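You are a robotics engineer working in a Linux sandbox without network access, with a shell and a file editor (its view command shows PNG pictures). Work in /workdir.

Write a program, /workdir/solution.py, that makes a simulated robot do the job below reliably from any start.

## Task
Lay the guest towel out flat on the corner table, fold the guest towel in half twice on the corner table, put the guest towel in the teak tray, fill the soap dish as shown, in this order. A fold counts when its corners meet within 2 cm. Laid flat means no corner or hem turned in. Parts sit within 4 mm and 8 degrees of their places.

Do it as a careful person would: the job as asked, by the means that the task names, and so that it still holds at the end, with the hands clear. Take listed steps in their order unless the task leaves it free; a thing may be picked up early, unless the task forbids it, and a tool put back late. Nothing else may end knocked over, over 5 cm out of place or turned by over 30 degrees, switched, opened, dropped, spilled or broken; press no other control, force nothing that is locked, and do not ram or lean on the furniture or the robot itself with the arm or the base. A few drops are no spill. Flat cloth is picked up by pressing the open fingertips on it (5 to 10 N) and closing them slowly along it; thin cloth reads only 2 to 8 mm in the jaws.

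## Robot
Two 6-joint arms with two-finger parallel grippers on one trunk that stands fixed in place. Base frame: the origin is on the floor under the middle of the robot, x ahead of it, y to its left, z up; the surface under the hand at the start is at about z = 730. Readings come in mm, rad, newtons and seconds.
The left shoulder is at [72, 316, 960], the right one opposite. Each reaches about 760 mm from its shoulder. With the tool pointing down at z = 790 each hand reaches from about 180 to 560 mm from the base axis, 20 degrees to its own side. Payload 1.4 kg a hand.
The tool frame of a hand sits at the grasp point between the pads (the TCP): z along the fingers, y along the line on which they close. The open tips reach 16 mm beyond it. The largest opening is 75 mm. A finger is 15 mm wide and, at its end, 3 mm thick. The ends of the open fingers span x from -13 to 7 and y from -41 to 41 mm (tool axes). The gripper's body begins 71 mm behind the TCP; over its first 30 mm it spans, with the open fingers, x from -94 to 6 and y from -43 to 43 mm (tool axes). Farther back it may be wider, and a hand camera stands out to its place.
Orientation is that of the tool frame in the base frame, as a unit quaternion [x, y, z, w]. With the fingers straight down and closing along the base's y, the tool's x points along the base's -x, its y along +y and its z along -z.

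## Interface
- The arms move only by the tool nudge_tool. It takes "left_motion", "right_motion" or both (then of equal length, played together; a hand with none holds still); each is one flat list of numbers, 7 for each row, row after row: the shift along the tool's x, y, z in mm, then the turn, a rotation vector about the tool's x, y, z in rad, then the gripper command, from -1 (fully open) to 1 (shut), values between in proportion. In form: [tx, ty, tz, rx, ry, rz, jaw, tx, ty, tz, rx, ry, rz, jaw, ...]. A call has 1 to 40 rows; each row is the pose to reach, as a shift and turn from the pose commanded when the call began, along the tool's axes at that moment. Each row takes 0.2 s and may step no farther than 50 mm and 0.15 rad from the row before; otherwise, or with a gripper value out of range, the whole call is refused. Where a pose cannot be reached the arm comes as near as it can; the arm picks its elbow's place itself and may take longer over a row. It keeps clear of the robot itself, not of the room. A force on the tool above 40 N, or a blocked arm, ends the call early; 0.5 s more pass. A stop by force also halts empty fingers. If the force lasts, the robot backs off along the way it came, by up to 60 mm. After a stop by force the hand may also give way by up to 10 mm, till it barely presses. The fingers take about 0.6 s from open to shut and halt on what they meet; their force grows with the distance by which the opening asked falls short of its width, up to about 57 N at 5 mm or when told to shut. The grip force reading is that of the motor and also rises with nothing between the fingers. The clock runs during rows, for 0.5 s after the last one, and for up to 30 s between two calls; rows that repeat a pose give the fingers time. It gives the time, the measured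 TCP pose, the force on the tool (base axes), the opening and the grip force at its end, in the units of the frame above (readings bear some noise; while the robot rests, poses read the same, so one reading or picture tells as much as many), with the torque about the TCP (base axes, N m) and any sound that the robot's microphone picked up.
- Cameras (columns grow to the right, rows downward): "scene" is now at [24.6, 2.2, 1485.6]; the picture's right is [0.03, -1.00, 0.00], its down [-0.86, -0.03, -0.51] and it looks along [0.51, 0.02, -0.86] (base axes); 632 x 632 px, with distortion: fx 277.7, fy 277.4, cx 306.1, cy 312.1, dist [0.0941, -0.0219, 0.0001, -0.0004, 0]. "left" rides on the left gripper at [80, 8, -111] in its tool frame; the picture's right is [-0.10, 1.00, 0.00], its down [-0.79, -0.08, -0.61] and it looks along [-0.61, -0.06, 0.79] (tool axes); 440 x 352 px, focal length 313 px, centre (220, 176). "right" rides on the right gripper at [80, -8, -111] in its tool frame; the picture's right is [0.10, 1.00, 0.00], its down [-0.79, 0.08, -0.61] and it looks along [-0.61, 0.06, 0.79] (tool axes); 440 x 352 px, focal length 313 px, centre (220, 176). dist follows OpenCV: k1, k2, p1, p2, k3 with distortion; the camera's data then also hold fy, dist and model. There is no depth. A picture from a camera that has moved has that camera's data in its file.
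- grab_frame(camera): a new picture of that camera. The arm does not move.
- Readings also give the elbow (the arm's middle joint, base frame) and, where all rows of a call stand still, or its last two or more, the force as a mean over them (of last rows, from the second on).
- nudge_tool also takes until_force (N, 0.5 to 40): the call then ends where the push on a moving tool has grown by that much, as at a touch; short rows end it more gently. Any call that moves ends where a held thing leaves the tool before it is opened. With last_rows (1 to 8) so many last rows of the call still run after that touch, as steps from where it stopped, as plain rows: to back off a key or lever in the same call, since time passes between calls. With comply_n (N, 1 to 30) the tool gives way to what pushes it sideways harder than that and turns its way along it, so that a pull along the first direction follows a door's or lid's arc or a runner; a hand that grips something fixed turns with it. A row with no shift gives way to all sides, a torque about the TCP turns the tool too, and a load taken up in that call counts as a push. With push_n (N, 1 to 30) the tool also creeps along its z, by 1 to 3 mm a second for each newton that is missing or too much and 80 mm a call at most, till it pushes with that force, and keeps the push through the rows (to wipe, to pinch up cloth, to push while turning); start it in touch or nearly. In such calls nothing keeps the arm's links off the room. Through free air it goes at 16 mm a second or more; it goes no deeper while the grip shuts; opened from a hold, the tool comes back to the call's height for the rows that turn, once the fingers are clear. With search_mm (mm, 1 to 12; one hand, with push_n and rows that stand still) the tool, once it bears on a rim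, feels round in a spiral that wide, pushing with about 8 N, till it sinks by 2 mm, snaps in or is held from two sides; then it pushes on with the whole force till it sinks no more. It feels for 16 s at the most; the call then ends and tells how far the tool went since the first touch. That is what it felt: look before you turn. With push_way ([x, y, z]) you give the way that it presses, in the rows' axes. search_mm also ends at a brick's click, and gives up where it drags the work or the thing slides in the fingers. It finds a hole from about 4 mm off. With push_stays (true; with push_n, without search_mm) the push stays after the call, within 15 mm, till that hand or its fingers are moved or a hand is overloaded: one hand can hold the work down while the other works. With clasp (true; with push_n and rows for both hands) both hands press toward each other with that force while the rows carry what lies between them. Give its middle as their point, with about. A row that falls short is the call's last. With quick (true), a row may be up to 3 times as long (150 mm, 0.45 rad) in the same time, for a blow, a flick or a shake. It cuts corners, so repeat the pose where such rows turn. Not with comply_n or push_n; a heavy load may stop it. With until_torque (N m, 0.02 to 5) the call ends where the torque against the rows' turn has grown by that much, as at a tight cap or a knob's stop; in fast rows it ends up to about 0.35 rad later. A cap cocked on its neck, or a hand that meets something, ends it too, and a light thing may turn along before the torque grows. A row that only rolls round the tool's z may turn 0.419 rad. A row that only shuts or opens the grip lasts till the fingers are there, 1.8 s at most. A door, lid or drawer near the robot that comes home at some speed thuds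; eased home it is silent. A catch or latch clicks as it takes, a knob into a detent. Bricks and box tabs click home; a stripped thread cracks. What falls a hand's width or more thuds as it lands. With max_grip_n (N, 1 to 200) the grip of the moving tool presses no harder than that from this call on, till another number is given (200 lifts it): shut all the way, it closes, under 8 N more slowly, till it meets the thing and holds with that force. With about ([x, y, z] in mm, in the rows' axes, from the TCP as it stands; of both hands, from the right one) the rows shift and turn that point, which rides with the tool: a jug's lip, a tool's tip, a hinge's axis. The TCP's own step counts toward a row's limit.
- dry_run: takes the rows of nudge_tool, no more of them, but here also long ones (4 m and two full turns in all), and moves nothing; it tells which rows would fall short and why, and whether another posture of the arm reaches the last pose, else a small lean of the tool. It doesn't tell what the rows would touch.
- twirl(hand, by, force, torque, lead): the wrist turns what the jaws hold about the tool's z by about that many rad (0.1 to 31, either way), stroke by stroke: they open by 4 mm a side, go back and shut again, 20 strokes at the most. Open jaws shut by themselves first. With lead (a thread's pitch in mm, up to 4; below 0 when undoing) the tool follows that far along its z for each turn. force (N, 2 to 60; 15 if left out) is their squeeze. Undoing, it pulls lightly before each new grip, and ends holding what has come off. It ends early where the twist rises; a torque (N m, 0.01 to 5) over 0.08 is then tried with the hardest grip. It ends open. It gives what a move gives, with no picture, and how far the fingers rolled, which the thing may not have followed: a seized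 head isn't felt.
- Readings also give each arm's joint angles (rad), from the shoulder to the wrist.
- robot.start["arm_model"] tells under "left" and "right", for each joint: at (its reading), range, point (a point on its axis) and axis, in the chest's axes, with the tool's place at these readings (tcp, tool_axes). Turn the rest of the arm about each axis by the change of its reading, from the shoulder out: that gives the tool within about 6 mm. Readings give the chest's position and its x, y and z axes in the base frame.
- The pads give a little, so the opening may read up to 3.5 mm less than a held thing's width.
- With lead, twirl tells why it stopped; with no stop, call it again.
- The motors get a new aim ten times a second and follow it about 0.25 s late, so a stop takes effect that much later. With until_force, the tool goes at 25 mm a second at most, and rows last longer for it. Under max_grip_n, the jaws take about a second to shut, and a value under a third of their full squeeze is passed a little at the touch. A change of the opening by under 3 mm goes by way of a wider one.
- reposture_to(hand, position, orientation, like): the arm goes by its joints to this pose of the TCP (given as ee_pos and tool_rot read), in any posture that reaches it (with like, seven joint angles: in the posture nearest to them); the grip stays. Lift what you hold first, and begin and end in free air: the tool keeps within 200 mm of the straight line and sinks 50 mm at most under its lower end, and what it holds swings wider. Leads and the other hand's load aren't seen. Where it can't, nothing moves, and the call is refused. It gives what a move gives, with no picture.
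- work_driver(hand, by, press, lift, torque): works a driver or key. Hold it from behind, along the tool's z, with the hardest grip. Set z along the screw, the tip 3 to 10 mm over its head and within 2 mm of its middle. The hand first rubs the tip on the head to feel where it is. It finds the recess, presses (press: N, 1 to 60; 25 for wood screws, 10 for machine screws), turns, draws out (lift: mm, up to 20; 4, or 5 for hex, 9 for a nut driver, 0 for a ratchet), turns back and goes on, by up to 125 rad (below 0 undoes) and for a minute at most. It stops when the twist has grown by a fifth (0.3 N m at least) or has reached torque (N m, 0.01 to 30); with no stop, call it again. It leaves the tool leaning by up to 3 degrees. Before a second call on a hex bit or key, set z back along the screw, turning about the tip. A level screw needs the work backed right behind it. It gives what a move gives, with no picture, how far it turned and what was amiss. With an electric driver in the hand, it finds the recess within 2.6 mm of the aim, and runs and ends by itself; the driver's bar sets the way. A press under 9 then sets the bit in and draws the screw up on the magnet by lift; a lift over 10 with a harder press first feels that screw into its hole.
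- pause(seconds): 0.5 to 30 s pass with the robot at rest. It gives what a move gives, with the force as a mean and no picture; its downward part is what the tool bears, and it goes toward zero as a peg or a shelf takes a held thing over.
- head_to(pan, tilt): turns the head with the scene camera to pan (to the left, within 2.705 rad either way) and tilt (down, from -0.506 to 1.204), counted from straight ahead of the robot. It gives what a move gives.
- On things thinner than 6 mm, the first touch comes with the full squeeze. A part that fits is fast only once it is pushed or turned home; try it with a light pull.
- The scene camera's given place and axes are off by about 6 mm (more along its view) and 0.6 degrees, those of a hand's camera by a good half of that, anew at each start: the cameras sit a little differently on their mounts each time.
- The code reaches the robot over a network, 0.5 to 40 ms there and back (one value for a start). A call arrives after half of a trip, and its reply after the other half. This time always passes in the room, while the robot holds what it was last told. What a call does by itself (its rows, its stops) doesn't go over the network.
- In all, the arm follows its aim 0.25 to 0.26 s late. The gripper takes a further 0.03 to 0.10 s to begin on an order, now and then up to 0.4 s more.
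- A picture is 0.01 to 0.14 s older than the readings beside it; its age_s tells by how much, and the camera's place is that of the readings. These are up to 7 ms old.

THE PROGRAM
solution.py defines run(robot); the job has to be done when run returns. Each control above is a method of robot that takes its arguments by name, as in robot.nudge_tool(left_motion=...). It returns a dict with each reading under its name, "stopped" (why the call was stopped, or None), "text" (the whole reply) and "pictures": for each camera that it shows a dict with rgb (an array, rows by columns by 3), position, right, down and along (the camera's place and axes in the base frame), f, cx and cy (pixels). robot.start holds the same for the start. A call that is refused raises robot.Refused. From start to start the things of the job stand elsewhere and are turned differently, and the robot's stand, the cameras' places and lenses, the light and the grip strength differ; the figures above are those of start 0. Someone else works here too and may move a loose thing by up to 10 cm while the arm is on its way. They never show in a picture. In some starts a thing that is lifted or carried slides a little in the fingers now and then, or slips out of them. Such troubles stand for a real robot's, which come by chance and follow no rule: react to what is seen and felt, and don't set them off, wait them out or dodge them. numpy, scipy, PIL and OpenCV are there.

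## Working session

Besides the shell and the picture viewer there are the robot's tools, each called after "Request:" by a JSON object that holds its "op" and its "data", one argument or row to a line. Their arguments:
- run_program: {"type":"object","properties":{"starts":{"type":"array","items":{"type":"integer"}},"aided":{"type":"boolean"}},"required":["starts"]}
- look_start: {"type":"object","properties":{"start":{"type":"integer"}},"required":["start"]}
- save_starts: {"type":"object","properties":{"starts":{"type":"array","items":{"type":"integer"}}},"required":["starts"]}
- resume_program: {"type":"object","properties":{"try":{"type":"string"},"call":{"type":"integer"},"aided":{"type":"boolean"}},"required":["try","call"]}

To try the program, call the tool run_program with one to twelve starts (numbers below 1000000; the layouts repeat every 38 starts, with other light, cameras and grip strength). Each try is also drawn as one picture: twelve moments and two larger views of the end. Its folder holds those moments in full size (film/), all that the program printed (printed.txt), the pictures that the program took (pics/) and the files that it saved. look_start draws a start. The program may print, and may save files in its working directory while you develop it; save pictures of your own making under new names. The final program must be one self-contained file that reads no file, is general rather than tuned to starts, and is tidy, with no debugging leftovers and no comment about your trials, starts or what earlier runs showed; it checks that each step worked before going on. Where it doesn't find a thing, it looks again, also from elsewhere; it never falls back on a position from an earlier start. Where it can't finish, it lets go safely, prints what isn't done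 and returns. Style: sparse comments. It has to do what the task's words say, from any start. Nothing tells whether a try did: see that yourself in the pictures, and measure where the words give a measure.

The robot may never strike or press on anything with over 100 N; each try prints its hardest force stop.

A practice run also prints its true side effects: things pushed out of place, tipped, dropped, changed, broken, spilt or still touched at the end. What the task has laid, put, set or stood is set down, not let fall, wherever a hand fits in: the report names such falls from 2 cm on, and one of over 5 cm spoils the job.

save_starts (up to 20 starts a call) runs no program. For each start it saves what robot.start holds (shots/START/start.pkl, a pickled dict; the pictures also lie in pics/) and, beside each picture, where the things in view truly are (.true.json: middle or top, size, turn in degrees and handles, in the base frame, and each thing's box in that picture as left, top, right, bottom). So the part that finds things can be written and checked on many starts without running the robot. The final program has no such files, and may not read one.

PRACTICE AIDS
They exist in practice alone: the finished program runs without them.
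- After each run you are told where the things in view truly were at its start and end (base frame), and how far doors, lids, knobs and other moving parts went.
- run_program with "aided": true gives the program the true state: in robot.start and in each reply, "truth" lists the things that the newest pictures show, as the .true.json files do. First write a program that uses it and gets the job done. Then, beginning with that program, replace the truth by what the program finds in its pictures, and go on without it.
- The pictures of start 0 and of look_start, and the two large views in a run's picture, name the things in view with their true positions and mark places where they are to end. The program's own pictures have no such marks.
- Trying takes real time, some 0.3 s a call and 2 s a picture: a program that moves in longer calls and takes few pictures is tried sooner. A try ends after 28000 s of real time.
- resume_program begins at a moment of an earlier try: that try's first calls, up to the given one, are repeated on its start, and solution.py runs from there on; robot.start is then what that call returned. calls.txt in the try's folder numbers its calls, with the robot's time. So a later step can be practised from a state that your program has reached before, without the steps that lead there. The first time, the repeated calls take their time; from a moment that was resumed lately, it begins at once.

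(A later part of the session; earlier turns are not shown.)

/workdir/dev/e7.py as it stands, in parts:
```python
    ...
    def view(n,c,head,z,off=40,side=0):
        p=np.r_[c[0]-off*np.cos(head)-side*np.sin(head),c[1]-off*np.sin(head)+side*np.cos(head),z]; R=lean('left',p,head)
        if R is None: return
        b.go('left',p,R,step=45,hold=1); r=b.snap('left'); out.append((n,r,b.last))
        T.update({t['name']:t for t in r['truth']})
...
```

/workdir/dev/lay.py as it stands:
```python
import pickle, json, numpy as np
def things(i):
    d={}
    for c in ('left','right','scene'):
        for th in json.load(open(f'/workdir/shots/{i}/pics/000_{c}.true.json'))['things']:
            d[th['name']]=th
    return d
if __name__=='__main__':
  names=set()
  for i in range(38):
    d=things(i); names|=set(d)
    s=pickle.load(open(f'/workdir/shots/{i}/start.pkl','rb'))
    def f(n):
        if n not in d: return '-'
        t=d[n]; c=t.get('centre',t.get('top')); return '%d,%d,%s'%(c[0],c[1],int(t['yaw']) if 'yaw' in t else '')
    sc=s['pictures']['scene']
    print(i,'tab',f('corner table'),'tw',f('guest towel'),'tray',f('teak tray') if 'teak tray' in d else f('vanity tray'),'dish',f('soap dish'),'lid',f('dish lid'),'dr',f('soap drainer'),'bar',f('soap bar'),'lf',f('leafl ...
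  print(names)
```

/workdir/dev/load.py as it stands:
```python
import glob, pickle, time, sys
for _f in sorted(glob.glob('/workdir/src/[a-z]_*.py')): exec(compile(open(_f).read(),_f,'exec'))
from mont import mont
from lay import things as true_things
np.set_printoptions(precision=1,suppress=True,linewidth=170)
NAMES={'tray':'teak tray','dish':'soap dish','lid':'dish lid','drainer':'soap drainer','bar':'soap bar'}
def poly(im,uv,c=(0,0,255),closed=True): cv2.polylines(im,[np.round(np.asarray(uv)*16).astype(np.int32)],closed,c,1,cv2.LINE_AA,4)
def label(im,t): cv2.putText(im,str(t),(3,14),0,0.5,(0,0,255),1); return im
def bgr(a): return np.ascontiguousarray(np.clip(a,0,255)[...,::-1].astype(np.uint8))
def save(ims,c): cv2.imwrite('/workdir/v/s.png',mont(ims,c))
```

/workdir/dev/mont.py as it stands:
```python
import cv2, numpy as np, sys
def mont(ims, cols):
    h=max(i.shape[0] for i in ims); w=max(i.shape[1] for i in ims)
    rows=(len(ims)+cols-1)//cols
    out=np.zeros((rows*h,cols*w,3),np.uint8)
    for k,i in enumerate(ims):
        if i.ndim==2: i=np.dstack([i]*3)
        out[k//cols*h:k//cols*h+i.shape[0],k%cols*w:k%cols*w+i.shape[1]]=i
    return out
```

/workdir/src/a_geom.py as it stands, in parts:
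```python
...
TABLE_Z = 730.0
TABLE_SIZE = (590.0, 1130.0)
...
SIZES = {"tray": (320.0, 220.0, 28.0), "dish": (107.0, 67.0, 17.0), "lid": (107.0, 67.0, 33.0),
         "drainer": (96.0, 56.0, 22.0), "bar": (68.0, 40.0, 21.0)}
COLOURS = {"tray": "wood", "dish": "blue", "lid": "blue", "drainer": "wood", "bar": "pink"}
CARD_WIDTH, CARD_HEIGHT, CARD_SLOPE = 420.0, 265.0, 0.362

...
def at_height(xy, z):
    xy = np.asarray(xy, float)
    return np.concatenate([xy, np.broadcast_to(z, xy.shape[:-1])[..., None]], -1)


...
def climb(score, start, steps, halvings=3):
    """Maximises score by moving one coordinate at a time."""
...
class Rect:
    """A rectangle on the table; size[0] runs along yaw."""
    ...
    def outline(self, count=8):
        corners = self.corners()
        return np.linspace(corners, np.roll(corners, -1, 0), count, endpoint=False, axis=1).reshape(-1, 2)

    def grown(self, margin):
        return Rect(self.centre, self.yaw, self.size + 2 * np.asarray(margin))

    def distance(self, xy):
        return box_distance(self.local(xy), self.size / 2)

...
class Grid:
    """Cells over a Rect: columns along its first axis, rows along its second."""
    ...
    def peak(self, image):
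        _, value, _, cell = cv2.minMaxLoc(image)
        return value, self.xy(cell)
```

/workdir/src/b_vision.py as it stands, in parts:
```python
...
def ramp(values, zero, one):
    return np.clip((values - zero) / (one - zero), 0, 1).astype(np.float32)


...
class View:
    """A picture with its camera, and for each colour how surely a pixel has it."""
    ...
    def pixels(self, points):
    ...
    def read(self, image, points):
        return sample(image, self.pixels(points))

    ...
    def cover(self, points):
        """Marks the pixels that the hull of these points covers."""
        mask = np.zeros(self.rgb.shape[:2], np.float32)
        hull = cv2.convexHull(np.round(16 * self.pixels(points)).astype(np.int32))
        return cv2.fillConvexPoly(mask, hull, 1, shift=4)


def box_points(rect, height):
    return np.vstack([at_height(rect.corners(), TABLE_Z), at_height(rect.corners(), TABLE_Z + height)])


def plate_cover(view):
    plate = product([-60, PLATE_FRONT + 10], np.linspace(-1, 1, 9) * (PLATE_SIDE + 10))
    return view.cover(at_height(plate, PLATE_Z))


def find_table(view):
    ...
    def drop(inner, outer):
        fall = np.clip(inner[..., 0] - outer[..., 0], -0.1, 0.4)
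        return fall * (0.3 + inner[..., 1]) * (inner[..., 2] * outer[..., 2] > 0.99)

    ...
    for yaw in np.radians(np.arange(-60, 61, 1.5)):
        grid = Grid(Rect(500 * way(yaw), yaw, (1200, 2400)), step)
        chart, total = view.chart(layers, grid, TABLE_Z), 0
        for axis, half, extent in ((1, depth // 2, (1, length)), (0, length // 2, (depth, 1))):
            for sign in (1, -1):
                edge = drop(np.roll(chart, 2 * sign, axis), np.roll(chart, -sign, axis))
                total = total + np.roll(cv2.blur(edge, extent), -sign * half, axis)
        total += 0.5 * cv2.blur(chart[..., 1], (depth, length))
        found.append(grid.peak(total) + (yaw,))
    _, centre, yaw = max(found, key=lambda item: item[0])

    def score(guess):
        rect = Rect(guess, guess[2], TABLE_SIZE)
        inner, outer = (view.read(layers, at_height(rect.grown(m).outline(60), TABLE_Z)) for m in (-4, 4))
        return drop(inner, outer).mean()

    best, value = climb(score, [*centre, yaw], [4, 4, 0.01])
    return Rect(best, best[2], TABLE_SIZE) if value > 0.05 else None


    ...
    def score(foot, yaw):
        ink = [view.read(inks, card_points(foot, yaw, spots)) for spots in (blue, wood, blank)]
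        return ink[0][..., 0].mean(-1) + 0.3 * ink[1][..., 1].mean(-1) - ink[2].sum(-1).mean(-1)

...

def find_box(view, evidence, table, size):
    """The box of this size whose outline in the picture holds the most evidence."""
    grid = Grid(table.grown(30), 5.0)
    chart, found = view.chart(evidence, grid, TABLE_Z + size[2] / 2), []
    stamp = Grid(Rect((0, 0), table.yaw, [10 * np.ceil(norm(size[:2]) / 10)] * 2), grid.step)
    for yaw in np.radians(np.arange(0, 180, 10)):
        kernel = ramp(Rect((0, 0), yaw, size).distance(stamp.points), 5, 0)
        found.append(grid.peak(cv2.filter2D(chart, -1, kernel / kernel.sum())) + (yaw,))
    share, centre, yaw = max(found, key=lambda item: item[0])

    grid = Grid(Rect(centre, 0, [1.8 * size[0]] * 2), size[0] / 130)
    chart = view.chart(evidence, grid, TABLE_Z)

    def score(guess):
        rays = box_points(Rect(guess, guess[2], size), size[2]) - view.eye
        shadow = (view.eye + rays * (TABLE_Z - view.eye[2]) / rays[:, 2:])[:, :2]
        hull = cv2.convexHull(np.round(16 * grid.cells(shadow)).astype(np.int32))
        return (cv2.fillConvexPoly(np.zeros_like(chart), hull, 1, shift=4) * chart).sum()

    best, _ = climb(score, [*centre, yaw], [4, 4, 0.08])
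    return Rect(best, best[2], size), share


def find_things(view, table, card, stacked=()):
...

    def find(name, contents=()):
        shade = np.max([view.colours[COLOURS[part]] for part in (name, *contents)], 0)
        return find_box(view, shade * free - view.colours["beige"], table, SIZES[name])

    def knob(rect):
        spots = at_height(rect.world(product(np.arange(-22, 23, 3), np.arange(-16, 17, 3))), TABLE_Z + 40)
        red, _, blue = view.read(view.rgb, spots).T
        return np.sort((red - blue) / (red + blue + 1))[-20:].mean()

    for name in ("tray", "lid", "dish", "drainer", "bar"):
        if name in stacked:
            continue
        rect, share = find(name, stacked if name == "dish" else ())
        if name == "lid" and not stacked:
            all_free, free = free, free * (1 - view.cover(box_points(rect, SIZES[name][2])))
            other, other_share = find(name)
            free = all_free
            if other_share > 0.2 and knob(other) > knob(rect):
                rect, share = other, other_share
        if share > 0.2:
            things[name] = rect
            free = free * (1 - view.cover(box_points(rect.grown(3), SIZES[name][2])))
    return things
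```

View /workdir/v/s.png

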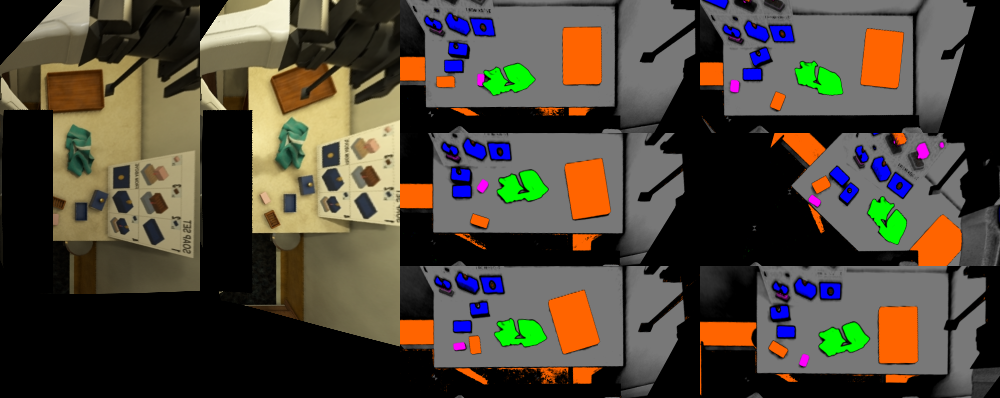

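```bash
cd /workdir/src && python3 - <<'E'
s=open('b_vision.py').read()
s=s.replace("""        mask = np.zeros(self.rgb.shape[:2], np.float32)
        hull = cv2.convexHull(np.round(16 * self.pixels(points)).astype(np.int32))
        return cv2.fillConvexPoly(mask, hull, 1, shift=4)
""","""        seen = (points - self.eye) @ self.axes
        flat = np.float32(seen[:, :2] / np.maximum(seen[:, 2:], 1))
        hull = points[cv2.convexHull(flat, returnPoints=False)[:, 0]]
        border = self.pixels(np.linspace(hull, np.roll(hull, -1, 0), 12, axis=1).reshape(-1, 3))
        mask = np.zeros(self.rgb.shape[:2], np.float32)
        return cv2.fillPoly(mask, [np.round(16 * np.clip(border, -2000, 2000)).astype(np.int32)], 1, shift=4)
""")
s=s.replace("np.linspace(-1, 1, 9) * (PLATE_SIDE + 10))","[-PLATE_SIDE - 10, PLATE_SIDE + 10])")
open('b_vision.py','w').write(s)
E
cd ../dev; python3 t_survey.py all
```

```text
0 tab [6 0] 0.0 card [ 92 330] -5 di 10,1,1 li 9,0,0 dr 9,0,0 ba 7,-3,0 1.9s
3 tab [12 12] 0.1 card [ 99 325] 0 di 11,9,0 li 9,9,4 dr 8,6,0 ba 7,8,0 1.8s
6 tab [1 3] -0.2 card [ 92 288] 1 di 8,3,1 li 3,3,0 dr 3,2,0 ba 3,1,-1 1.9s
14 tab [-301   76] -44.1 card [ 51 217] 10 tr -1,6,0 di -12,7,2 li -9,9,4 dr -12,6,1 ba -12,4,-2 1.9s
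18 none None
22 tab [-4  2] 0.4 card [ 92 326] -2 tr -3,1,1 di -6,1,0 li -6,1,4 dr -4,0,0 ba -7,-2,-3 1.8s
31 none None
33 tab [ 0 14] -0.3 card [109 261] 1 tr 3,4,-1 di 12,10,-1 li 13,9,0 dr 10,10,0 ba 6,8,0 1.8s
0 tab [5 2] -0.1 card [ 90 329] -5 tray MISS di 10,1,1 li 8,0,0 dr 45,-807,-10 ba 7,-3,0 2.1s
1 tab [5 6] 0.2 card [ 93 325] -3 tr -31,-50,89 di 9,3,1 li 5,2,-3 dr 8,3,0 ba 8,5,-1 2.1s
2 none None
3 none <__main__.Rect object at 0x7f7109f4de10>
4 tab [-17  18] -0.4 card [ 97 305] 1 tr -13,23,0 di -8,14,-1 li -10,13,0 dr -10,12,0 ba -11,12,-1 2.1s
5 tab [-4  8] 0.1 card [108 307] 3 tr 1,-1,0 di 2,5,0 li 2,5,0 dr 0,3,0 ba 1,4,-3 2.3s
6 tab [0 5] -0.2 card [ 93 286] 1 tray MISS di 8,4,2 li 2,2,0 dr 89,-620,9 ba 2,2,-1 2.4s
7 tab [-4  0] -0.1 card [101 310] 2 tr -6,-8,1 di 0,-3,-1 li 1,-5,0 dr 0,-3,0 ba 0,-4,-1 2.4s
8 tab [ 2 14] 1.2 card [108 300] 3 tr 14,3,0 dish MISS li -64,22,85 dr 0,7,1 ba 0,5,-1 1.8s
9 tab [ 6 18] 0.2 card [104 329] -3 tray MISS di 13,16,0 li 8,14,-1 dr 117,-688,31 ba 8,13,0 1.8s
10 none None
11 none <__main__.Rect object at 0x7f7109f4e4a0>
12 none None
13 none None
14 tab [ 400 -357] -44.1 card [ 46 215] 3 tray MISS li -10,8,3 dr -506,-669,24 ba -12,4,-2 1.5s
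15 none None
16 none None
17 none None
18 none None
19 tab [-9 19] 0.0 card [ 90 279] -1 tr -9,32,7 li -5,14,3 dr -3,13,0 ba -5,12,0 2.4s
20 none None
21 none None
22 tab [-4  2] 0.4 card [ 92 326] -2 tr -68,75,39 di -6,1,0 li -6,2,4 dr -4,0,0 ba -7,-1,-7 1.9s
23 tab [8 5] -0.1 card [107 298] 3 tray MISS dish MISS li 15,2,-1 dr 35,-619,-87 ba 14,2,0 2.1s
24 none <__main__.Rect object at 0x7f7109f4f690>
25 none None
26 none None
27 none None
28 tab [ 2 -4] 0.6 card [111 311] 1 di 6,-5,0 li 6,-5,0 dr 4,-8,0 ba 2,-8,1 2.2s
29 none None
30 tab [-14   8] 0.2 card [100 328] 3 di -10,5,0 li -14,5,-1 dr -13,5,2 ba -12,5,0 1.4s
31 none <__main__.Rect object at 0x7f7109f4de10>
32 none None
33 none None
34 none None
35 none <__main__.Rect object at 0x7f7109f4f930>
36 none None
37 tab [-14   8] 0.1 card [ 93 325] -2 tray MISS di -8,8,-1 li -14,5,0 dr 4,-792,52 ba -13,5,0 1.9s
```

```bash
cd /workdir/src && python3 - <<'E'
s=open('b_vision.py').read()
s=s.replace("""    def score(guess):
        rect = Rect(guess, guess[2], TABLE_SIZE)
        inner, outer = (view.read(layers, at_height(rect.grown(m).outline(60), TABLE_Z)) for m in (-4, 4))
        return drop(inner, outer).mean()

    best, value = climb(score, [*centre, yaw], [4, 4, 0.01])
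""","""    def score(guess):
        rect = Rect(guess, guess[2], TABLE_SIZE)
        rings = [[rect.grown(sign * margin).outline(60) for margin in (4, 8, 14)] for sign in (-1, 1)]
        return drop(*view.read(layers, at_height(rings, TABLE_Z))).mean()

    best, value = climb(score, [*centre, yaw], [8, 8, 0.02])
    print('   ',_,centre,yaw,best,value) #X
""")
open('b_vision.py','w').write(s)
E
cd ../dev; python3 t_survey.py all | grep -B1 none | grep -v '^--'; sed -i '/#X$/d' ../src/b_vision.py
```

```text
    1.0930386781692505 [1421.1 -245.7] 0.8115781021773633 [1423.1 -244.7    0.8] 0.03725853
18 none None
    1.132896900177002 [1283.1  -71.5] -0.9424777960769379 [1286.1  -69.5   -0.9] 0.049160954
31 none None
    1.4085361957550049 [1355.3  442.3] -0.6544984694978736 [1346.3  449.3   -0.6] 0.043163408
2 none None
    1.0363640785217285 [1324.8  549.1] -0.5759586531581288 [1332.8  546.1   -0.6] 0.06235258
3 none <__main__.Rect object at 0x7fb094d31e10>
    1.1966875791549683 [1338.4  167.3] -0.8115781021773633 [1337.4  174.3   -0.8] 0.05754731
10 none <__main__.Rect object at 0x7fb094d33700>
    1.134507179260254 [1615.3   -9.6] -0.8377580409572782 [1623.3   -9.6   -0.8] 0.073880605
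11 none <__main__.Rect object at 0x7fb094d33a10>
    1.182153582572937 [1443.2   44.9] -0.9424777960769379 [1464.2   50.9   -1. ] 0.06156911
12 none <__main__.Rect object at 0x7fb094d33700>
    1.1846052408218384 [1399.4  225.1] -0.8115781021773633 [1399.4  235.1   -0.8] 0.056431293
13 none <__main__.Rect object at 0x7fb094d33a10>
    1.2253811359405518 [1357.3  311.9] -0.7330382858376184 [1357.3  315.9   -0.8] 0.04747219
15 none None
    1.191391944885254 [1336.   426.9] -0.6544984694978736 [1340.   430.9   -0.7] 0.061846066
16 none <__main__.Rect object at 0x7fb094d338c0>
    1.045102834701538 [1397.2  257.4] -0.7853981633974483 [1409.2  257.4   -0.8] 0.011281097
17 none None
    1.0944315195083618 [1337.1 -522.5] 0.6021385919380436 [1343.1 -526.5    0.6] 0.045319118
18 none None
    1.2634996175765991 [1326.6  303. ] -0.7068583470577035 [1335.6  301.    -0.8] 0.05902613
20 none <__main__.Rect object at 0x7fb094d324a0>
    0.9407495856285095 [1333.9 -154.6] 0.8115781021773633 [1333.9 -162.6    0.8] 0.043654438
21 none None
    1.2482576370239258 [1356.8  267.5] -0.7592182246175333 [1370.8  259.5   -0.8] 0.069501214
24 none <__main__.Rect object at 0x7fb094d33850>
    1.2203937768936157 [ 816.5 -620.8] 0.026179938779914945 [ 766.5 -620.8    0. ] 0.04154212
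25 none None
    1.2475850582122803 [1412.   220.5] -0.8115781021773633 [1419.   220.5   -0.8] 0.054547552
26 none <__main__.Rect object at 0x7fb094d33a80>
    1.2349867820739746 [1349.3  303. ] -0.7330382858376184 [1348.3  317.    -0.7] 0.045868576
27 none None
    1.2092151641845703 [1356.5  356.4] -0.7068583470577035 [1361.5  352.4   -0.7] 0.04961435
29 none None
    1.2054638862609863 [1150.3 -206.9] -0.9948376736367679 [1156.3 -210.9   -1. ] 0.07567195
31 none <__main__.Rect object at 0x7fb094d31e10>
    1.1636375188827515 [1293.8  326.5] -0.6806784082777885 [1285.8  326.5   -0.6] 0.0558004
32 none <__main__.Rect object at 0x7fb094d337e0>
    1.1256239414215088 [1287.2 -308.8] 0.6806784082777885 [1282.2 -328.8    0.7] 0.050453037
33 none <__main__.Rect object at 0x7fb094d31e10>
    1.1980361938476562 [1426.6  200. ] -0.8377580409572782 [1454.6  200.    -0.9] 0.045699745
34 none None
    1.2406952381134033 [1427.   -77.9] -1.0210176124166828 [1443.   -75.9   -1.1] 0.06628771
35 none <__main__.Rect object at 0x7fb094d337e0>
    1.0482548475265503 [1413.    60.7] -0.9162978572970231 [1422.    56.7   -0.9] 0.020140182
36 none None
```

```bash
cd /workdir/src && python3 - <<'E'
s=open('b_vision.py').read()
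s=s.replace("""        found.append(grid.peak(total) + (yaw,))
    _, centre""","""        fits = grid.rect.grown(-np.array(TABLE_SIZE) / 2).distance(grid.points) < -20
        found.append(grid.peak(total * fits) + (yaw,))
    _, centre""")
s=s.replace("""def find_box(view, evidence, table, size):
    \"\"\"The box of this size whose outline in the picture holds the most evidence.\"\"\"
    grid = Grid(table.grown(30), 5.0)
    chart, found = view.chart(evidence, grid, TABLE_Z + size[2] / 2), []
""","""def find_box(view, evidence, table, name):
    \"\"\"Where the thing's outline in the picture holds the most evidence.\"\"\"
    size, grid = SIZES[name], Grid(table.grown(30), 5.0)
    chart, found, knob = view.chart(evidence, grid, TABLE_Z + size[2] / 2), [], 0
    if name == "lid":
        brass = view.chart(view.colours["brass"], grid, TABLE_Z + KNOB_HEIGHT)
        blue = view.chart(np.maximum(evidence, 0), grid, TABLE_Z + size[2])
        knob = cv2.blur(brass, (3, 3)) * ramp(cv2.blur(blue, (11, 11)), 0.4, 0.65)
""")
s=s.replace("grid.peak(cv2.filter2D(chart, -1, kernel / kernel.sum()))","grid.peak(cv2.filter2D(chart, -1, kernel / kernel.sum()) + knob)")
a=s.index("    def find(name, contents=()):")
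s=s[:a].rstrip('\n')+"""
    for name in ("tray", "lid", "dish", "drainer", "bar"):
        if name not in stacked:
            parts = (name, *stacked) if name == "dish" else (name,)
            shade = np.max([view.colours[COLOURS[part]] for part in parts], 0)
            rect, share = find_box(view, shade * free - view.colours["beige"], table, name)
            if share > 0.2:
                things[name] = rect
                free *= 1 - view.cover(box_points(rect.grown(3), SIZES[name][2]))
    return things


"""
s=s.replace("""            "pink":""","""            "brass": ramp(warm - cool, -0.1, 0.4),
            "pink":""")
open('b_vision.py','w').write(s)
s=open('a_geom.py').read()
s=s.replace('CARD_WIDTH, CARD','KNOB_HEIGHT = 45.0\nCARD_WIDTH, CARD')
open('a_geom.py','w').write(s)
E
cd ../dev; python3 t_survey.py all | sed 's/ [0-9.]*s$//'
```

```text
0 tab [9 0] 0.1 card [ 88 329] -5 di 10,0,1 li 10,0,0 dr 8,1,0 ba 6,-3,0
3 tab [11 11] 0.1 card [ 99 325] -1 di 11,8,0 li 8,10,4 dr 8,6,0 ba 8,9,0
6 tab [1 3] -0.1 card [ 92 288] 1 di 8,4,1 li 3,2,-1 dr 3,3,0 ba 3,1,-1
14 tab [-303   77] -44.1 card [ 53 217] 10 tr -2,6,0 di -12,7,0 li -9,8,3 dr -12,6,0 ba -12,4,0
18 tab [ 4 -5] -1.2 card [ 85 333] 5 di -2,-4,0 li -4,-3,2 dr -4,-4,0 ba -4,-5,0
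22 tab [-6  2] 0.6 card [ 99 328] 0 tr -3,2,0 di -6,0,0 li -5,1,4 dr -4,0,0 ba -7,-2,-3
31 tab [-3 -3] -0.9 card [101 263] 2 tr -1,-13,-1 di 0,-4,0 li -2,-4,-1 dr -1,-3,0 ba -3,-3,0
33 tab [ 2 11] 0.0 card [108 263] 1 tr 6,3,-1 di 12,11,0 li 13,10,1 dr 10,10,0 ba 7,8,0
0 tab [8 2] 0.4 card [ 91 328] -5 tray MISS di 10,0,0 li 9,1,0 dr 55,-807,-45 ba 6,-3,0
1 tab [5 7] 0.3 card [ 94 325] -3 tr -32,-50,89 di 9,3,0 li 5,3,-3 dr 8,3,0 ba 7,4,-3
2 tab [-19   0] 0.6 card [119 324] 1 tr -4,-8,-1 di -1,-2,0 li -1,-3,0 dr -2,-3,-1 ba -3,-3,-1
3 tab [25 11] -1.6 card [ 73 327] -1 tray MISS di 10,9,1 li 7,14,1 dr 170,-540,49 ba 10,6,0
4 tab [-16  18] -0.1 card [ 99 306] 0 tr -12,22,-1 di -8,14,-1 li -10,13,0 dr -10,12,-1 ba -11,12,-1
5 tab [-4  8] 0.0 card [108 308] 3 tr 1,-1,0 di 2,6,0 li 2,5,0 dr 0,3,0 ba 1,4,-2
6 tab [1 5] -0.1 card [ 93 286] 0 tray MISS di 8,4,2 li 3,2,0 dr 70,-648,18 ba 3,2,-1
7 tab [-5  0] 0.0 card [102 310] 1 tr -7,-9,1 di 1,-4,0 li 1,-5,0 dr 0,-4,0 ba -1,-4,1
8 tab [ 2 14] 1.4 card [109 299] 3 tr 12,3,0 dish MISS li -64,21,86 dr 0,7,0 ba 0,5,0
9 tab [ 5 18] 0.4 card [105 329] -4 tray MISS di 13,16,0 li 9,14,0 dr 114,-719,53 ba 8,12,0
10 tab [-1  1] -0.8 card [ 82 338] 2 tr -9,0,-1 di -11,0,0 li -14,0,0 dr -13,0,0 ba -14,-1,0
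11 tab [-15 -11] 0.9 card [126 265] -9 dish MISS li 3,-17,0 dr 5,-11,-1 ba 5,-11,-2
12 tab [10 16] 0.0 card [ 80 292] 1 tr -4,8,0 di 1,11,0 li 1,11,0 dr -1,7,0 ba -1,9,3
13 tab [-33  12] 0.7 card [120 302] -5 tr -8,12,0 di -3,8,0 li -3,6,0 dr -4,7,0 ba -6,6,0
14 tab [ 398 -356] -44.2 card [ 48 215] 3 tray MISS li -10,7,2 dr -510,-662,28 ba -12,4,0
15 tab [-10   4] 0.1 card [ 87 322] -2 tr -8,9,0 di -4,1,0 li -6,0,0 dr -6,1,0 ba -6,0,3
16 tab [597  85] -0.3 card [ 91 326] 1 tr -18,49,71 li 16,6,-1 dr 13,4,0 ba 12,3,-1
17 tab [450  74] 45.1 card [-50 428] -44 tray MISS dish MISS lid MISS drainer MISS bar MISS
18 tab [ 5 -5] -0.9 card [ 84 333] 5 di -3,-4,1 li -5,-3,0 dr -3,-5,0 ba -4,-6,0
19 tab [-10  19] 0.0 card [ 91 280] 0 tr -10,36,8 li -5,14,1 dr -4,13,0 ba -5,12,0
20 tab [-9 -1] 0.1 card [121 326] -1 di 12,-3,0 li 9,-5,1 dr 11,-1,-1 ba 9,-3,1
21 tab [-20  -7] -0.1 card [132 302] -9 tr -5,-6,0 di -6,-6,0 li -8,-14,0 dr -4,-8,0 ba -6,-8,1
22 tab [-6  2] 0.6 card [ 94 326] -2 tr -67,73,38 di -6,1,0 li -5,1,4 dr -4,0,0 ba -7,-2,-6
23 tab [10  4] -0.3 card [ 98 298] -3 tray MISS dish MISS li 15,2,0 dr 36,-620,-88 ba 14,2,0
24 tab [5 2] -0.4 card [108 330] 0 tr -22,45,81 di 14,0,0 li 12,0,3 dr 11,1,0 ba 8,1,-1
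25 tab [10  6] 0.9 card [107 322] -4 di 16,3,0 li 15,1,-3 dr 13,3,0 ba 11,1,2
26 tab [18  2] -1.5 card [ 73 335] 0 di 12,2,0 li 11,0,-2 dr 11,0,0 ba 9,1,-4
27 tab [-44   0] -0.6 card [125 295] -5 tr -74,-36,85 di 1,-1,0 li -2,-3,1 dr -3,0,-1 ba 1,-1,0
28 tab [ 2 -1] 0.9 card [106 309] -4 di 6,-5,0 li 7,-5,0 dr 5,-8,0 ba 2,-7,-3
29 tab [2 6] 0.4 card [ 95 278] -0 tr 6,4,1 di 7,4,2 li 4,5,2 dr 3,2,0 ba 4,2,-1
30 tab [-14   8] 0.3 card [100 328] 3 di -11,5,0 li -13,5,-1 dr -13,4,2 ba -12,6,0
31 tab [-21  -3] 0.3 card [124 260] 1 tr -1,-14,0 di -1,-4,0 li -1,-5,-1 dr -1,-4,0 ba -2,-3,0
32 tab [12  0] -0.3 card [101 335] 1 tr 9,5,0 di 13,0,0 li 13,0,1 dr 12,0,0 ba 13,-1,1
33 tab [ 1 13] -0.3 card [106 260] -6 tr 3,3,-1 di 238,-964,-28 li -66,-38,83 dr 9,10,0 ba 6,9,2
34 tab [-24  10] 0.9 card [123 294] -2 tr -2,9,1 di -4,9,0 li -5,8,0 dr -5,7,0 ba -5,6,0
35 tab [-9 -2] 0.8 card [ 77 344] 3 di -14,-1,1 li -19,0,2 dr -13,-4,0 ba -11,-3,1
36 tab [-35  14] 1.2 card [121 323] -4 tr -15,8,1 di -15,11,-1 li -15,10,0 dr -14,9,0 ba -15,9,0
37 tab [-14   8] 0.1 card [ 94 324] -1 tray MISS di -8,8,-1 li -15,5,-2 dr 4,-792,52 ba -13,5,0
```

```bash
cd /workdir/dev && cat > z.py <<'E'
exec(open('load.py').read())
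ims=[]
for s in (8,33,11,23):
    v=View(pickle.load(open(f'../shots/{s}/start.pkl','rb'))['pictures']['scene']); T=true_things(s)
    g=Grid(Rect(np.array(T['soap dish']['centre'][:2])+[50,0],-np.pi/2,(300,300)),1)
    c=v.colours
    ims+=[bgr(v.chart(v.rgb,g,740))[::-1],bgr(v.chart(np.dstack([c['brass'],c['beige']*.5,c['blue']])*255,g,740))[::-1]]
save(ims,4)
E
python3 z.py
```

```text
(no output)
```

View /workdir/v/s.png

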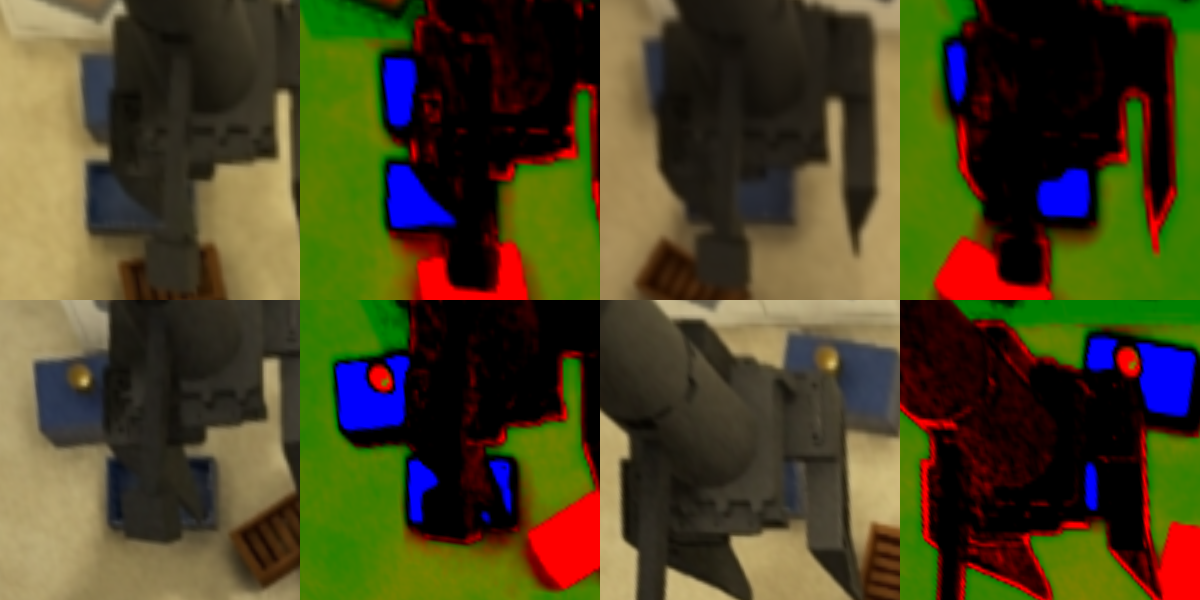

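```bash
cd /workdir; for f in dev/e2.py dev/e3.py dev/e4.py; do echo "#### $f"; cat $f; done; for r in 006 007 008 009; do echo "## $r"; grep -v '!!' runs/${r}_start34/printed.txt | cut -c1-170 | tail -n 11; done; sed -n '/^def run/,$p' runs/007_start34/solution.py
```

```text
#### dev/e2.py
def run(robot):
    b=Bot(robot)
    def sn(n,cs=('scene',)):
        for c in cs: r=b.snap(c,n+c)
        t=truth(r,'guest towel')
        if t: print('   towel',t['own_corners'],t['lies_open'],t['top_z'])
    t=truth(robot.start,'guest towel'); c=np.array(t['centre']); C=np.array(t['own_corners'][2])
    b.go('right',[240,-300,1000],pose(0)); sn('a')
    for x in (440,460,470,480,490,500):
        p0,R0=b.cmd['right']; p=np.array([x,-300,800.])
        print(x,ik('right',p,R0),robot.dry_run(right_motion=list(R0.T@(p-p0))+[0,0,0,-1])['text'])
    for h in ('left','right'):
        a=bearing(h,c); p0,R0=b.cmd[h]
        b.go(h,np.r_[c[:2]-70*np.array([np.cos(a),np.sin(a)]),900],pose(a,0),hold=1); sn('b',(h,))
        if h=='left': b.go(h,p0,R0)
    u=(c-C)[:2]; u/=np.linalg.norm(u)
    g=C[:2]+u*25
    a=np.arctan2(u[1],u[0])
    print(ik('right',np.r_[g,746],pose(a)))
    b.go('right',np.r_[g,800],pose(a),j=-0.3); sn('c',('right',))
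    b.go('right',np.r_[g,735],step=15,hold=1); sn('d',('right',))
    b.go('right',j=1,n=8,hold=2); sn('e',('right',))
    b.go('right',np.r_[g,850],step=20); sn('f',('right','scene'))
    b.go('right',[400,-50,1000],pose(a,0.3,0.6),step=20); sn('g',('right','scene'))
    print(ik('right',[430,-50,1200],pose(0.6,1.0)),ik('right',[430,-50,1330],pose(0.6,1.5)))
    b.go('right',[430,-50,1200],pose(0.6,1.0),step=20); sn('h',('right','scene'))
    b.go('right',[430,-50,1330],pose(0.6,1.5),step=20,hold=3); sn('i',('right','scene'))
#### dev/e3.py
def run(robot):
    b=Bot(robot)
    b.go('right',[400,40,1270],pose(0.75,1.3),step=25,hold=2); sn(b,'a')
    b.go('right',[400,-60,1150],pose(0.6,1.0),step=25); sn(b,'b')
    b.go('right',[400,-220,1000],pose(0.2,0.5),step=25); K=sn(b,'c')
    b.go('left',[370,60,900],radial('left',[400,0],0)); sn(b,'d',('left',))
#### dev/e4.py
def run(robot):
    b=Bot(robot)
    g=np.array([440,92.]); R=pose(-1.57)
    pinch(b,'left',g,R,tag='p')
    both(b,([440,92,850],None,None),(None,None,None))
    both(b,([380,260,1040],pose(-1.0,0.3),None),([380,-260,1040],pose(1.0,0.3),None),hold=2); sn(b,'a')
    both(b,([480,200,1020],pose(-1.0,0.3),None),([480,-320,1020],pose(1.0,0.3),None),hold=2); sn(b,'b')
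    both(b,([440,200,930],pose(-1.0,0.2),None),([440,-320,930],pose(1.0,0.2),None)); sn(b,'c')
    both(b,([300,200,800],pose(-1.0,0.),None),([300,-320,800],pose(1.0,0.),None)); sn(b,'d')
## 006
t32.1 (4.9s) r n7 cmd [ 400.   40. 1270.] err [ 3.2 -2.3  4.4] [ 0.5 -1.1 -0.8] F [0.0, -0.8, -3.1] gap 4.2 55.7 
   towel a [[423.0, 102.0, 760.0], [373.0, 133.0, 1064.0], [412.0, 46.0, 1237.0], [384.0, -4.0, 853.0]] 0.1 1295.0
t34.0 (5.6s) r n7 cmd [ 400.  -60. 1150.] err [5.1 5.1 6.3] [ 0.8 -0.8  0.1] F [2.8, 3.7, 3.1] gap 4.2 56.7 
   towel b [[434.0, 119.0, 733.0], [380.0, 42.0, 942.0], [405.0, -52.0, 1120.0], [383.0, -94.0, 735.0]] 0.14 1171.0
t36.4 (7.2s) r n9 cmd [ 400. -220. 1000.] err [6.6 8.8 7.1] [ 1.6 -1.6  0.5] F [0.8, 0.1, 0.6] gap 4.2 55.8 
   towel c [[435.0, 118.0, 733.0], [456.0, -139.0, 779.0], [393.0, -212.0, 978.0], [402.0, -133.0, 733.0]] 0.29 1015.0
t39.8 (10.4s) l n14 cmd [370.  60. 900.] err [2.6 0.  3.4] [-0.1 -0.1  0.3] F [1.9, -2.4, 0.5] gap 75.0 0.1 
   towel d [[435.0, 118.0, 733.0], [462.0, -133.0, 782.0], [393.0, -212.0, 978.0], [402.0, -133.0, 733.0]] 0.28 1015.0
## 007
   towel a [[361.0, 267.0, 1020.0], [358.0, -149.0, 810.0], [365.0, -272.0, 1016.0], [361.0, 132.0, 786.0]] 0.23 1044.0
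  ?? reach right (array([-0.1,  0.6,  0.9,  1.5,  0.3, -1. ]), np.float64(491.9476728700045))
t62.2 (8.9s) l n7 cmd [ 480.  200. 1020.] err [-1.5 -2.3 -3.7] [-0.5  0.  -0.3] F [-2.0, 0.5, -1.6] gap 5.6 8.6 
t62.2 (8.9s) r n7 cmd [ 480. -320. 1020.] err [-5.9 -0.8 -1.1] [ 0.1  0.3 -2.2] F [-3.4, 1.4, -1.9] gap 4.2 56.2 
   towel b [[460.0, 208.0, 1000.0], [433.0, -209.0, 793.0], [460.0, -333.0, 995.0], [456.0, 72.0, 767.0]] 0.24 1023.0
t63.5 (6.9s) l n4 cmd [440. 200. 930.] err [ 1.1 -2.6 -5.7] [-0.4  0.7 -0.6] F [6.2, -1.1, 1.5] gap 5.6 8.1 
t63.5 (6.9s) r n4 cmd [ 440. -320.  930.] err [-1.9  1.  -4.3] [ 0.4  0.4 -2. ] F [4.1, -0.4, 0.9] gap 4.2 55.8 
   towel c [[422.0, 209.0, 909.0], [415.0, -210.0, 735.0], [423.0, -335.0, 904.0], [481.0, 72.0, 738.0]] 0.24 929.0
t65.7 (10.1s) l n8 cmd [300. 200. 800.] err [ 0.8 -1.4 -1.3] [-0.3  0.  -0.3] F [1.3, -0.3, 0.6] gap 5.6 8.1 
t65.7 (10.1s) r n8 cmd [ 300. -320.  800.] err [-1.1  3.1 -0.3] [ 0.3 -0.1 -2.2] F [0.3, 0.1, -0.2] gap 4.2 56.3 
   towel d [[281.0, 213.0, 786.0], [420.0, -204.0, 733.0], [284.0, -335.0, 783.0], [481.0, 72.0, 737.0]] 0.43 801.0
## 008
t78.9 (6.5s) l n5 cmd [452.   64.2 850. ] err [-3.1  1.  -5.2] [0.1 0.8 0.1] F [1.3, -0.5, -2.4] gap 0.0 43.2 
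t78.9 (6.5s) r n5 cmd [ 330. -280.  900.] err [-2.   1.4 -4.5] [0.1 0.5 0.1] F [-4.0, -0.7, -1.5] gap 4.2 55.7 
t81.8 (10.4s) l n12 cmd [ 400.  160. 1060.] err [ 1.9 -0.4 -1.3] [0.3 0.3 0.2] F [1.2, -0.5, 1.1] gap 0.0 42.9 
t81.8 (10.4s) r n12 cmd [ 400. -260. 1060.] err [-3.5  1.3 -5. ] [-0.4  0.6  2.2] F [-1.5, 0.0, -1.8] gap 4.2 56.3 
   towel b [[267.0, 16.0, 733.0], [372.0, -288.0, 826.0], [380.0, -265.0, 1029.0], [526.0, -62.0, 738.0]] 0.28 1060.0
t83.0 (3.4s) l n3 cmd [ 400.  170. 1060.] err [ 0.3 -0.8 -0.7] [0.4 0.3 0.1] F [0.5, -0.7, 1.1] gap 0.0 43.0 
t83.0 (3.4s) r n3 cmd [ 400. -270. 1060.] err [-2.3  1.  -4.9] [-0.6  0.5  2. ] F [-0.4, -0.1, -0.9] gap 4.2 56.0 
   towel c [[268.0, 15.0, 733.0], [385.0, -291.0, 822.0], [381.0, -275.0, 1029.0], [527.0, -64.0, 738.0]] 0.28 1060.0
t84.1 (3.6s) l n3 cmd [ 400.  180. 1060.] err [ 0.1 -1.  -0.6] [0.4 0.3 0.2] F [1.1, -0.7, 0.8] gap 0.0 43.1 
t84.1 (3.6s) r n3 cmd [ 400. -280. 1060.] err [-2.3  0.6 -4.9] [-0.6  0.5  2. ] F [-0.5, -0.1, -0.7] gap 4.2 55.8 
   towel d [[274.0, 3.0, 733.0], [380.0, -302.0, 823.0], [382.0, -285.0, 1029.0], [530.0, -80.0, 738.0]] 0.28 1060.0
## 009
t79.1 (8.2s) l n5 cmd [440.4  61.1 850. ] err [-3.9  0.7 -5.7] [-0.3  0.9  0.2] F [-3.9, 1.5, -0.8] gap 3.9 38.9 
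t79.1 (8.2s) r n5 cmd [ 330. -280.  900.] err [-1.5  1.1 -4.3] [0.1 0.5 0.1] F [-3.8, -0.5, -1.7] gap 4.2 56.5 
t82.0 (13.7s) l n12 cmd [ 400.  160. 1060.] err [ 3.  -4.7 -1.9] [-0.9  0.2  0.5] F [0.9, -3.1, 0.4] gap 3.9 39.1 
t82.0 (13.7s) r n12 cmd [ 400. -260. 1060.] err [-3.2  5.1 -5.5] [0.2 0.3 2.7] F [-1.4, 0.6, -2.1] gap 4.2 56.2 
   towel b [[490.0, 177.0, 804.0], [400.0, -288.0, 826.0], [380.0, -260.0, 1028.0], [445.0, 141.0, 1064.0]] 0.15 1065.0
t83.1 (5.3s) l n3 cmd [ 400.  170. 1060.] err [ 1.6 -8.5 -0.9] [-1.5  0.1  0.4] F [0.9, -3.0, 0.2] gap 3.9 38.8 
t83.1 (5.3s) r n3 cmd [ 400. -270. 1060.] err [-2.3  7.7 -3.4] [0.8 0.3 2.7] F [-0.5, 2.4, -1.7] gap 4.2 56.2 
   towel c [[489.0, 171.0, 805.0], [372.0, -257.0, 830.0], [381.0, -267.0, 1030.0], [444.0, 147.0, 1064.0]] 0.15 1066.0
t84.2 (4.7s) l n3 cmd [ 400.  180. 1060.] err [  2.7 -15.7  -0.3] [-2.8 -0.3 -0.2] F [1.5, -3.9, 0.5] gap 3.9 39.2 
t84.2 (4.7s) r n3 cmd [ 400. -280. 1060.] err [-1.9 14.2 -3. ] [2.1 0.2 3.4] F [-1.3, 4.6, -0.6] gap 4.2 56.1 
   towel d [[491.0, 169.0, 806.0], [358.0, -266.0, 835.0], [382.0, -269.0, 1031.0], [445.0, 149.0, 1065.0]] 0.15 1067.0
def run(robot):
    b=Bot(robot)
    g=np.array([440,92.]); R=pose(-1.57)
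    pinch(b,'left',g,R,tag='p')
    both(b,([440,92,850],None,None),(None,None,None))
    both(b,([380,260,1040],pose(-1.0,0.3),None),([380,-260,1040],pose(1.0,0.3),None),hold=2); sn(b,'a')
    both(b,([480,200,1020],pose(-1.0,0.3),None),([480,-320,1020],pose(1.0,0.3),None),hold=2); sn(b,'b')
    both(b,([440,200,930],pose(-1.0,0.2),None),([440,-320,930],pose(1.0,0.2),None)); sn(b,'c')
    both(b,([300,200,800],pose(-1.0,0.),None),([300,-320,800],pose(1.0,0.),None)); sn(b,'d')
```

```bash
cd /workdir; ls runs/010_start34/pics | tail -8; ls runs/003_start0/pics runs/003_start0; cat runs/010_start34/pics/$(ls runs/010_start34/pics | grep json | tail -1); echo; tail -5 runs/010_start34/calls.txt | cut -c1-200; python3 -c "
import pickle
s=pickle.load(open('shots/0/start.pkl','rb')); print(s.keys()); print(s['text'][-900:])"
```

```text
096_left.json
096_left.png
097_right.json
097_right.png
098_scene.json
098_scene.png
103_scene.json
103_scene.png
runs/003_start0:
calls.txt
film
film.png
pics
printed.txt
r0.pkl
r1.pkl
r2.pkl
r3.pkl
s0.pkl
s1.pkl
s2.pkl
solution.py

runs/003_start0/pics:
000_left.json
000_left.png
000_right.json
000_right.png
000_scene.json
000_scene.png
002_scene.json
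002_scene.png
005_right.json
005_right.png
008_right.json
008_right.png
009_scene.json
009_scene.png
013_right.json
013_right.png
014_scene.json
014_scene.png
027_right.json
027_right.png
{"position": [20.9, -8.3, 1482.4], "right": [-0.1226, -0.9925, 0.0], "down": [-0.8742, 0.108, -0.4734], "along": [0.4698, -0.058, -0.8809], "f": 264.2, "cx": 306.1, "cy": 312.1, "fy": 263.9, "dist": [0.0941, -0.0219, 0.0001, -0.0004, 0], "model": "radial", "age_s": 0.023}
81 90.6 s grab_frame
82 93.1 s nudge_tool
83 94.5 s nudge_tool
84 96.4 s nudge_tool
85 96.4 s grab_frame
dict_keys(['stopped', 'text', 'time_s', 'left_ee_pos', 'left_tool_rot', 'left_ft_force', 'left_torque', 'left_finger_gap', 'left_finger_force', 'left_joint angles', 'left_elbow', 'right_ee_pos', 'right_tool_rot', 'right_ft_force', 'right_torque', 'right_finger_gap', 'right_finger_force', 'right_joint angles', 'right_elbow', 'chest position', 'chest axes', 'head pan, tilt', 'pictures', 'arm_model'])
time_s: 0.0
left_ee_pos: [186.3, 533.3, 997.8]
left_tool_rot: [-0.001, 1.0, 0.006, -0.003]
left_ft_force: [0.2, 0.6, -0.6]
left_torque: [-0.02, 0.02, 0.03]
left_finger_gap: 75.1
left_finger_force: 0.0
left_joint angles: [-0.934, 0.059, 0.0, 1.695, 1.381, 1.583, -0.932]
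left_elbow: [81.0, 327.9, 1224.0]
right_ee_pos: [271.5, -0.1, 975.6]
right_tool_rot: [-0.003, 1.0, -0.001, -0.003]
right_ft_force: [-0.9, -0.3, 0.3]
right_torque: [0.04, 0.02, -0.01]
right_finger_gap: 75.1
right_finger_force: 0.0
right_joint angles: [0.864, 0.49, 0.0, 1.232, 1.424, 1.569, 0.86]
right_elbow: [154.0, -190.2, 1193.0]
chest position: [0.2, 0.1, 960.1]
chest axes: [[1.0, 0.0, 0.0], [0.0, 1.0, 0.0], [0.0, 0.0, 1.0]]
head pan, tilt: [0.031, 1.031]
```

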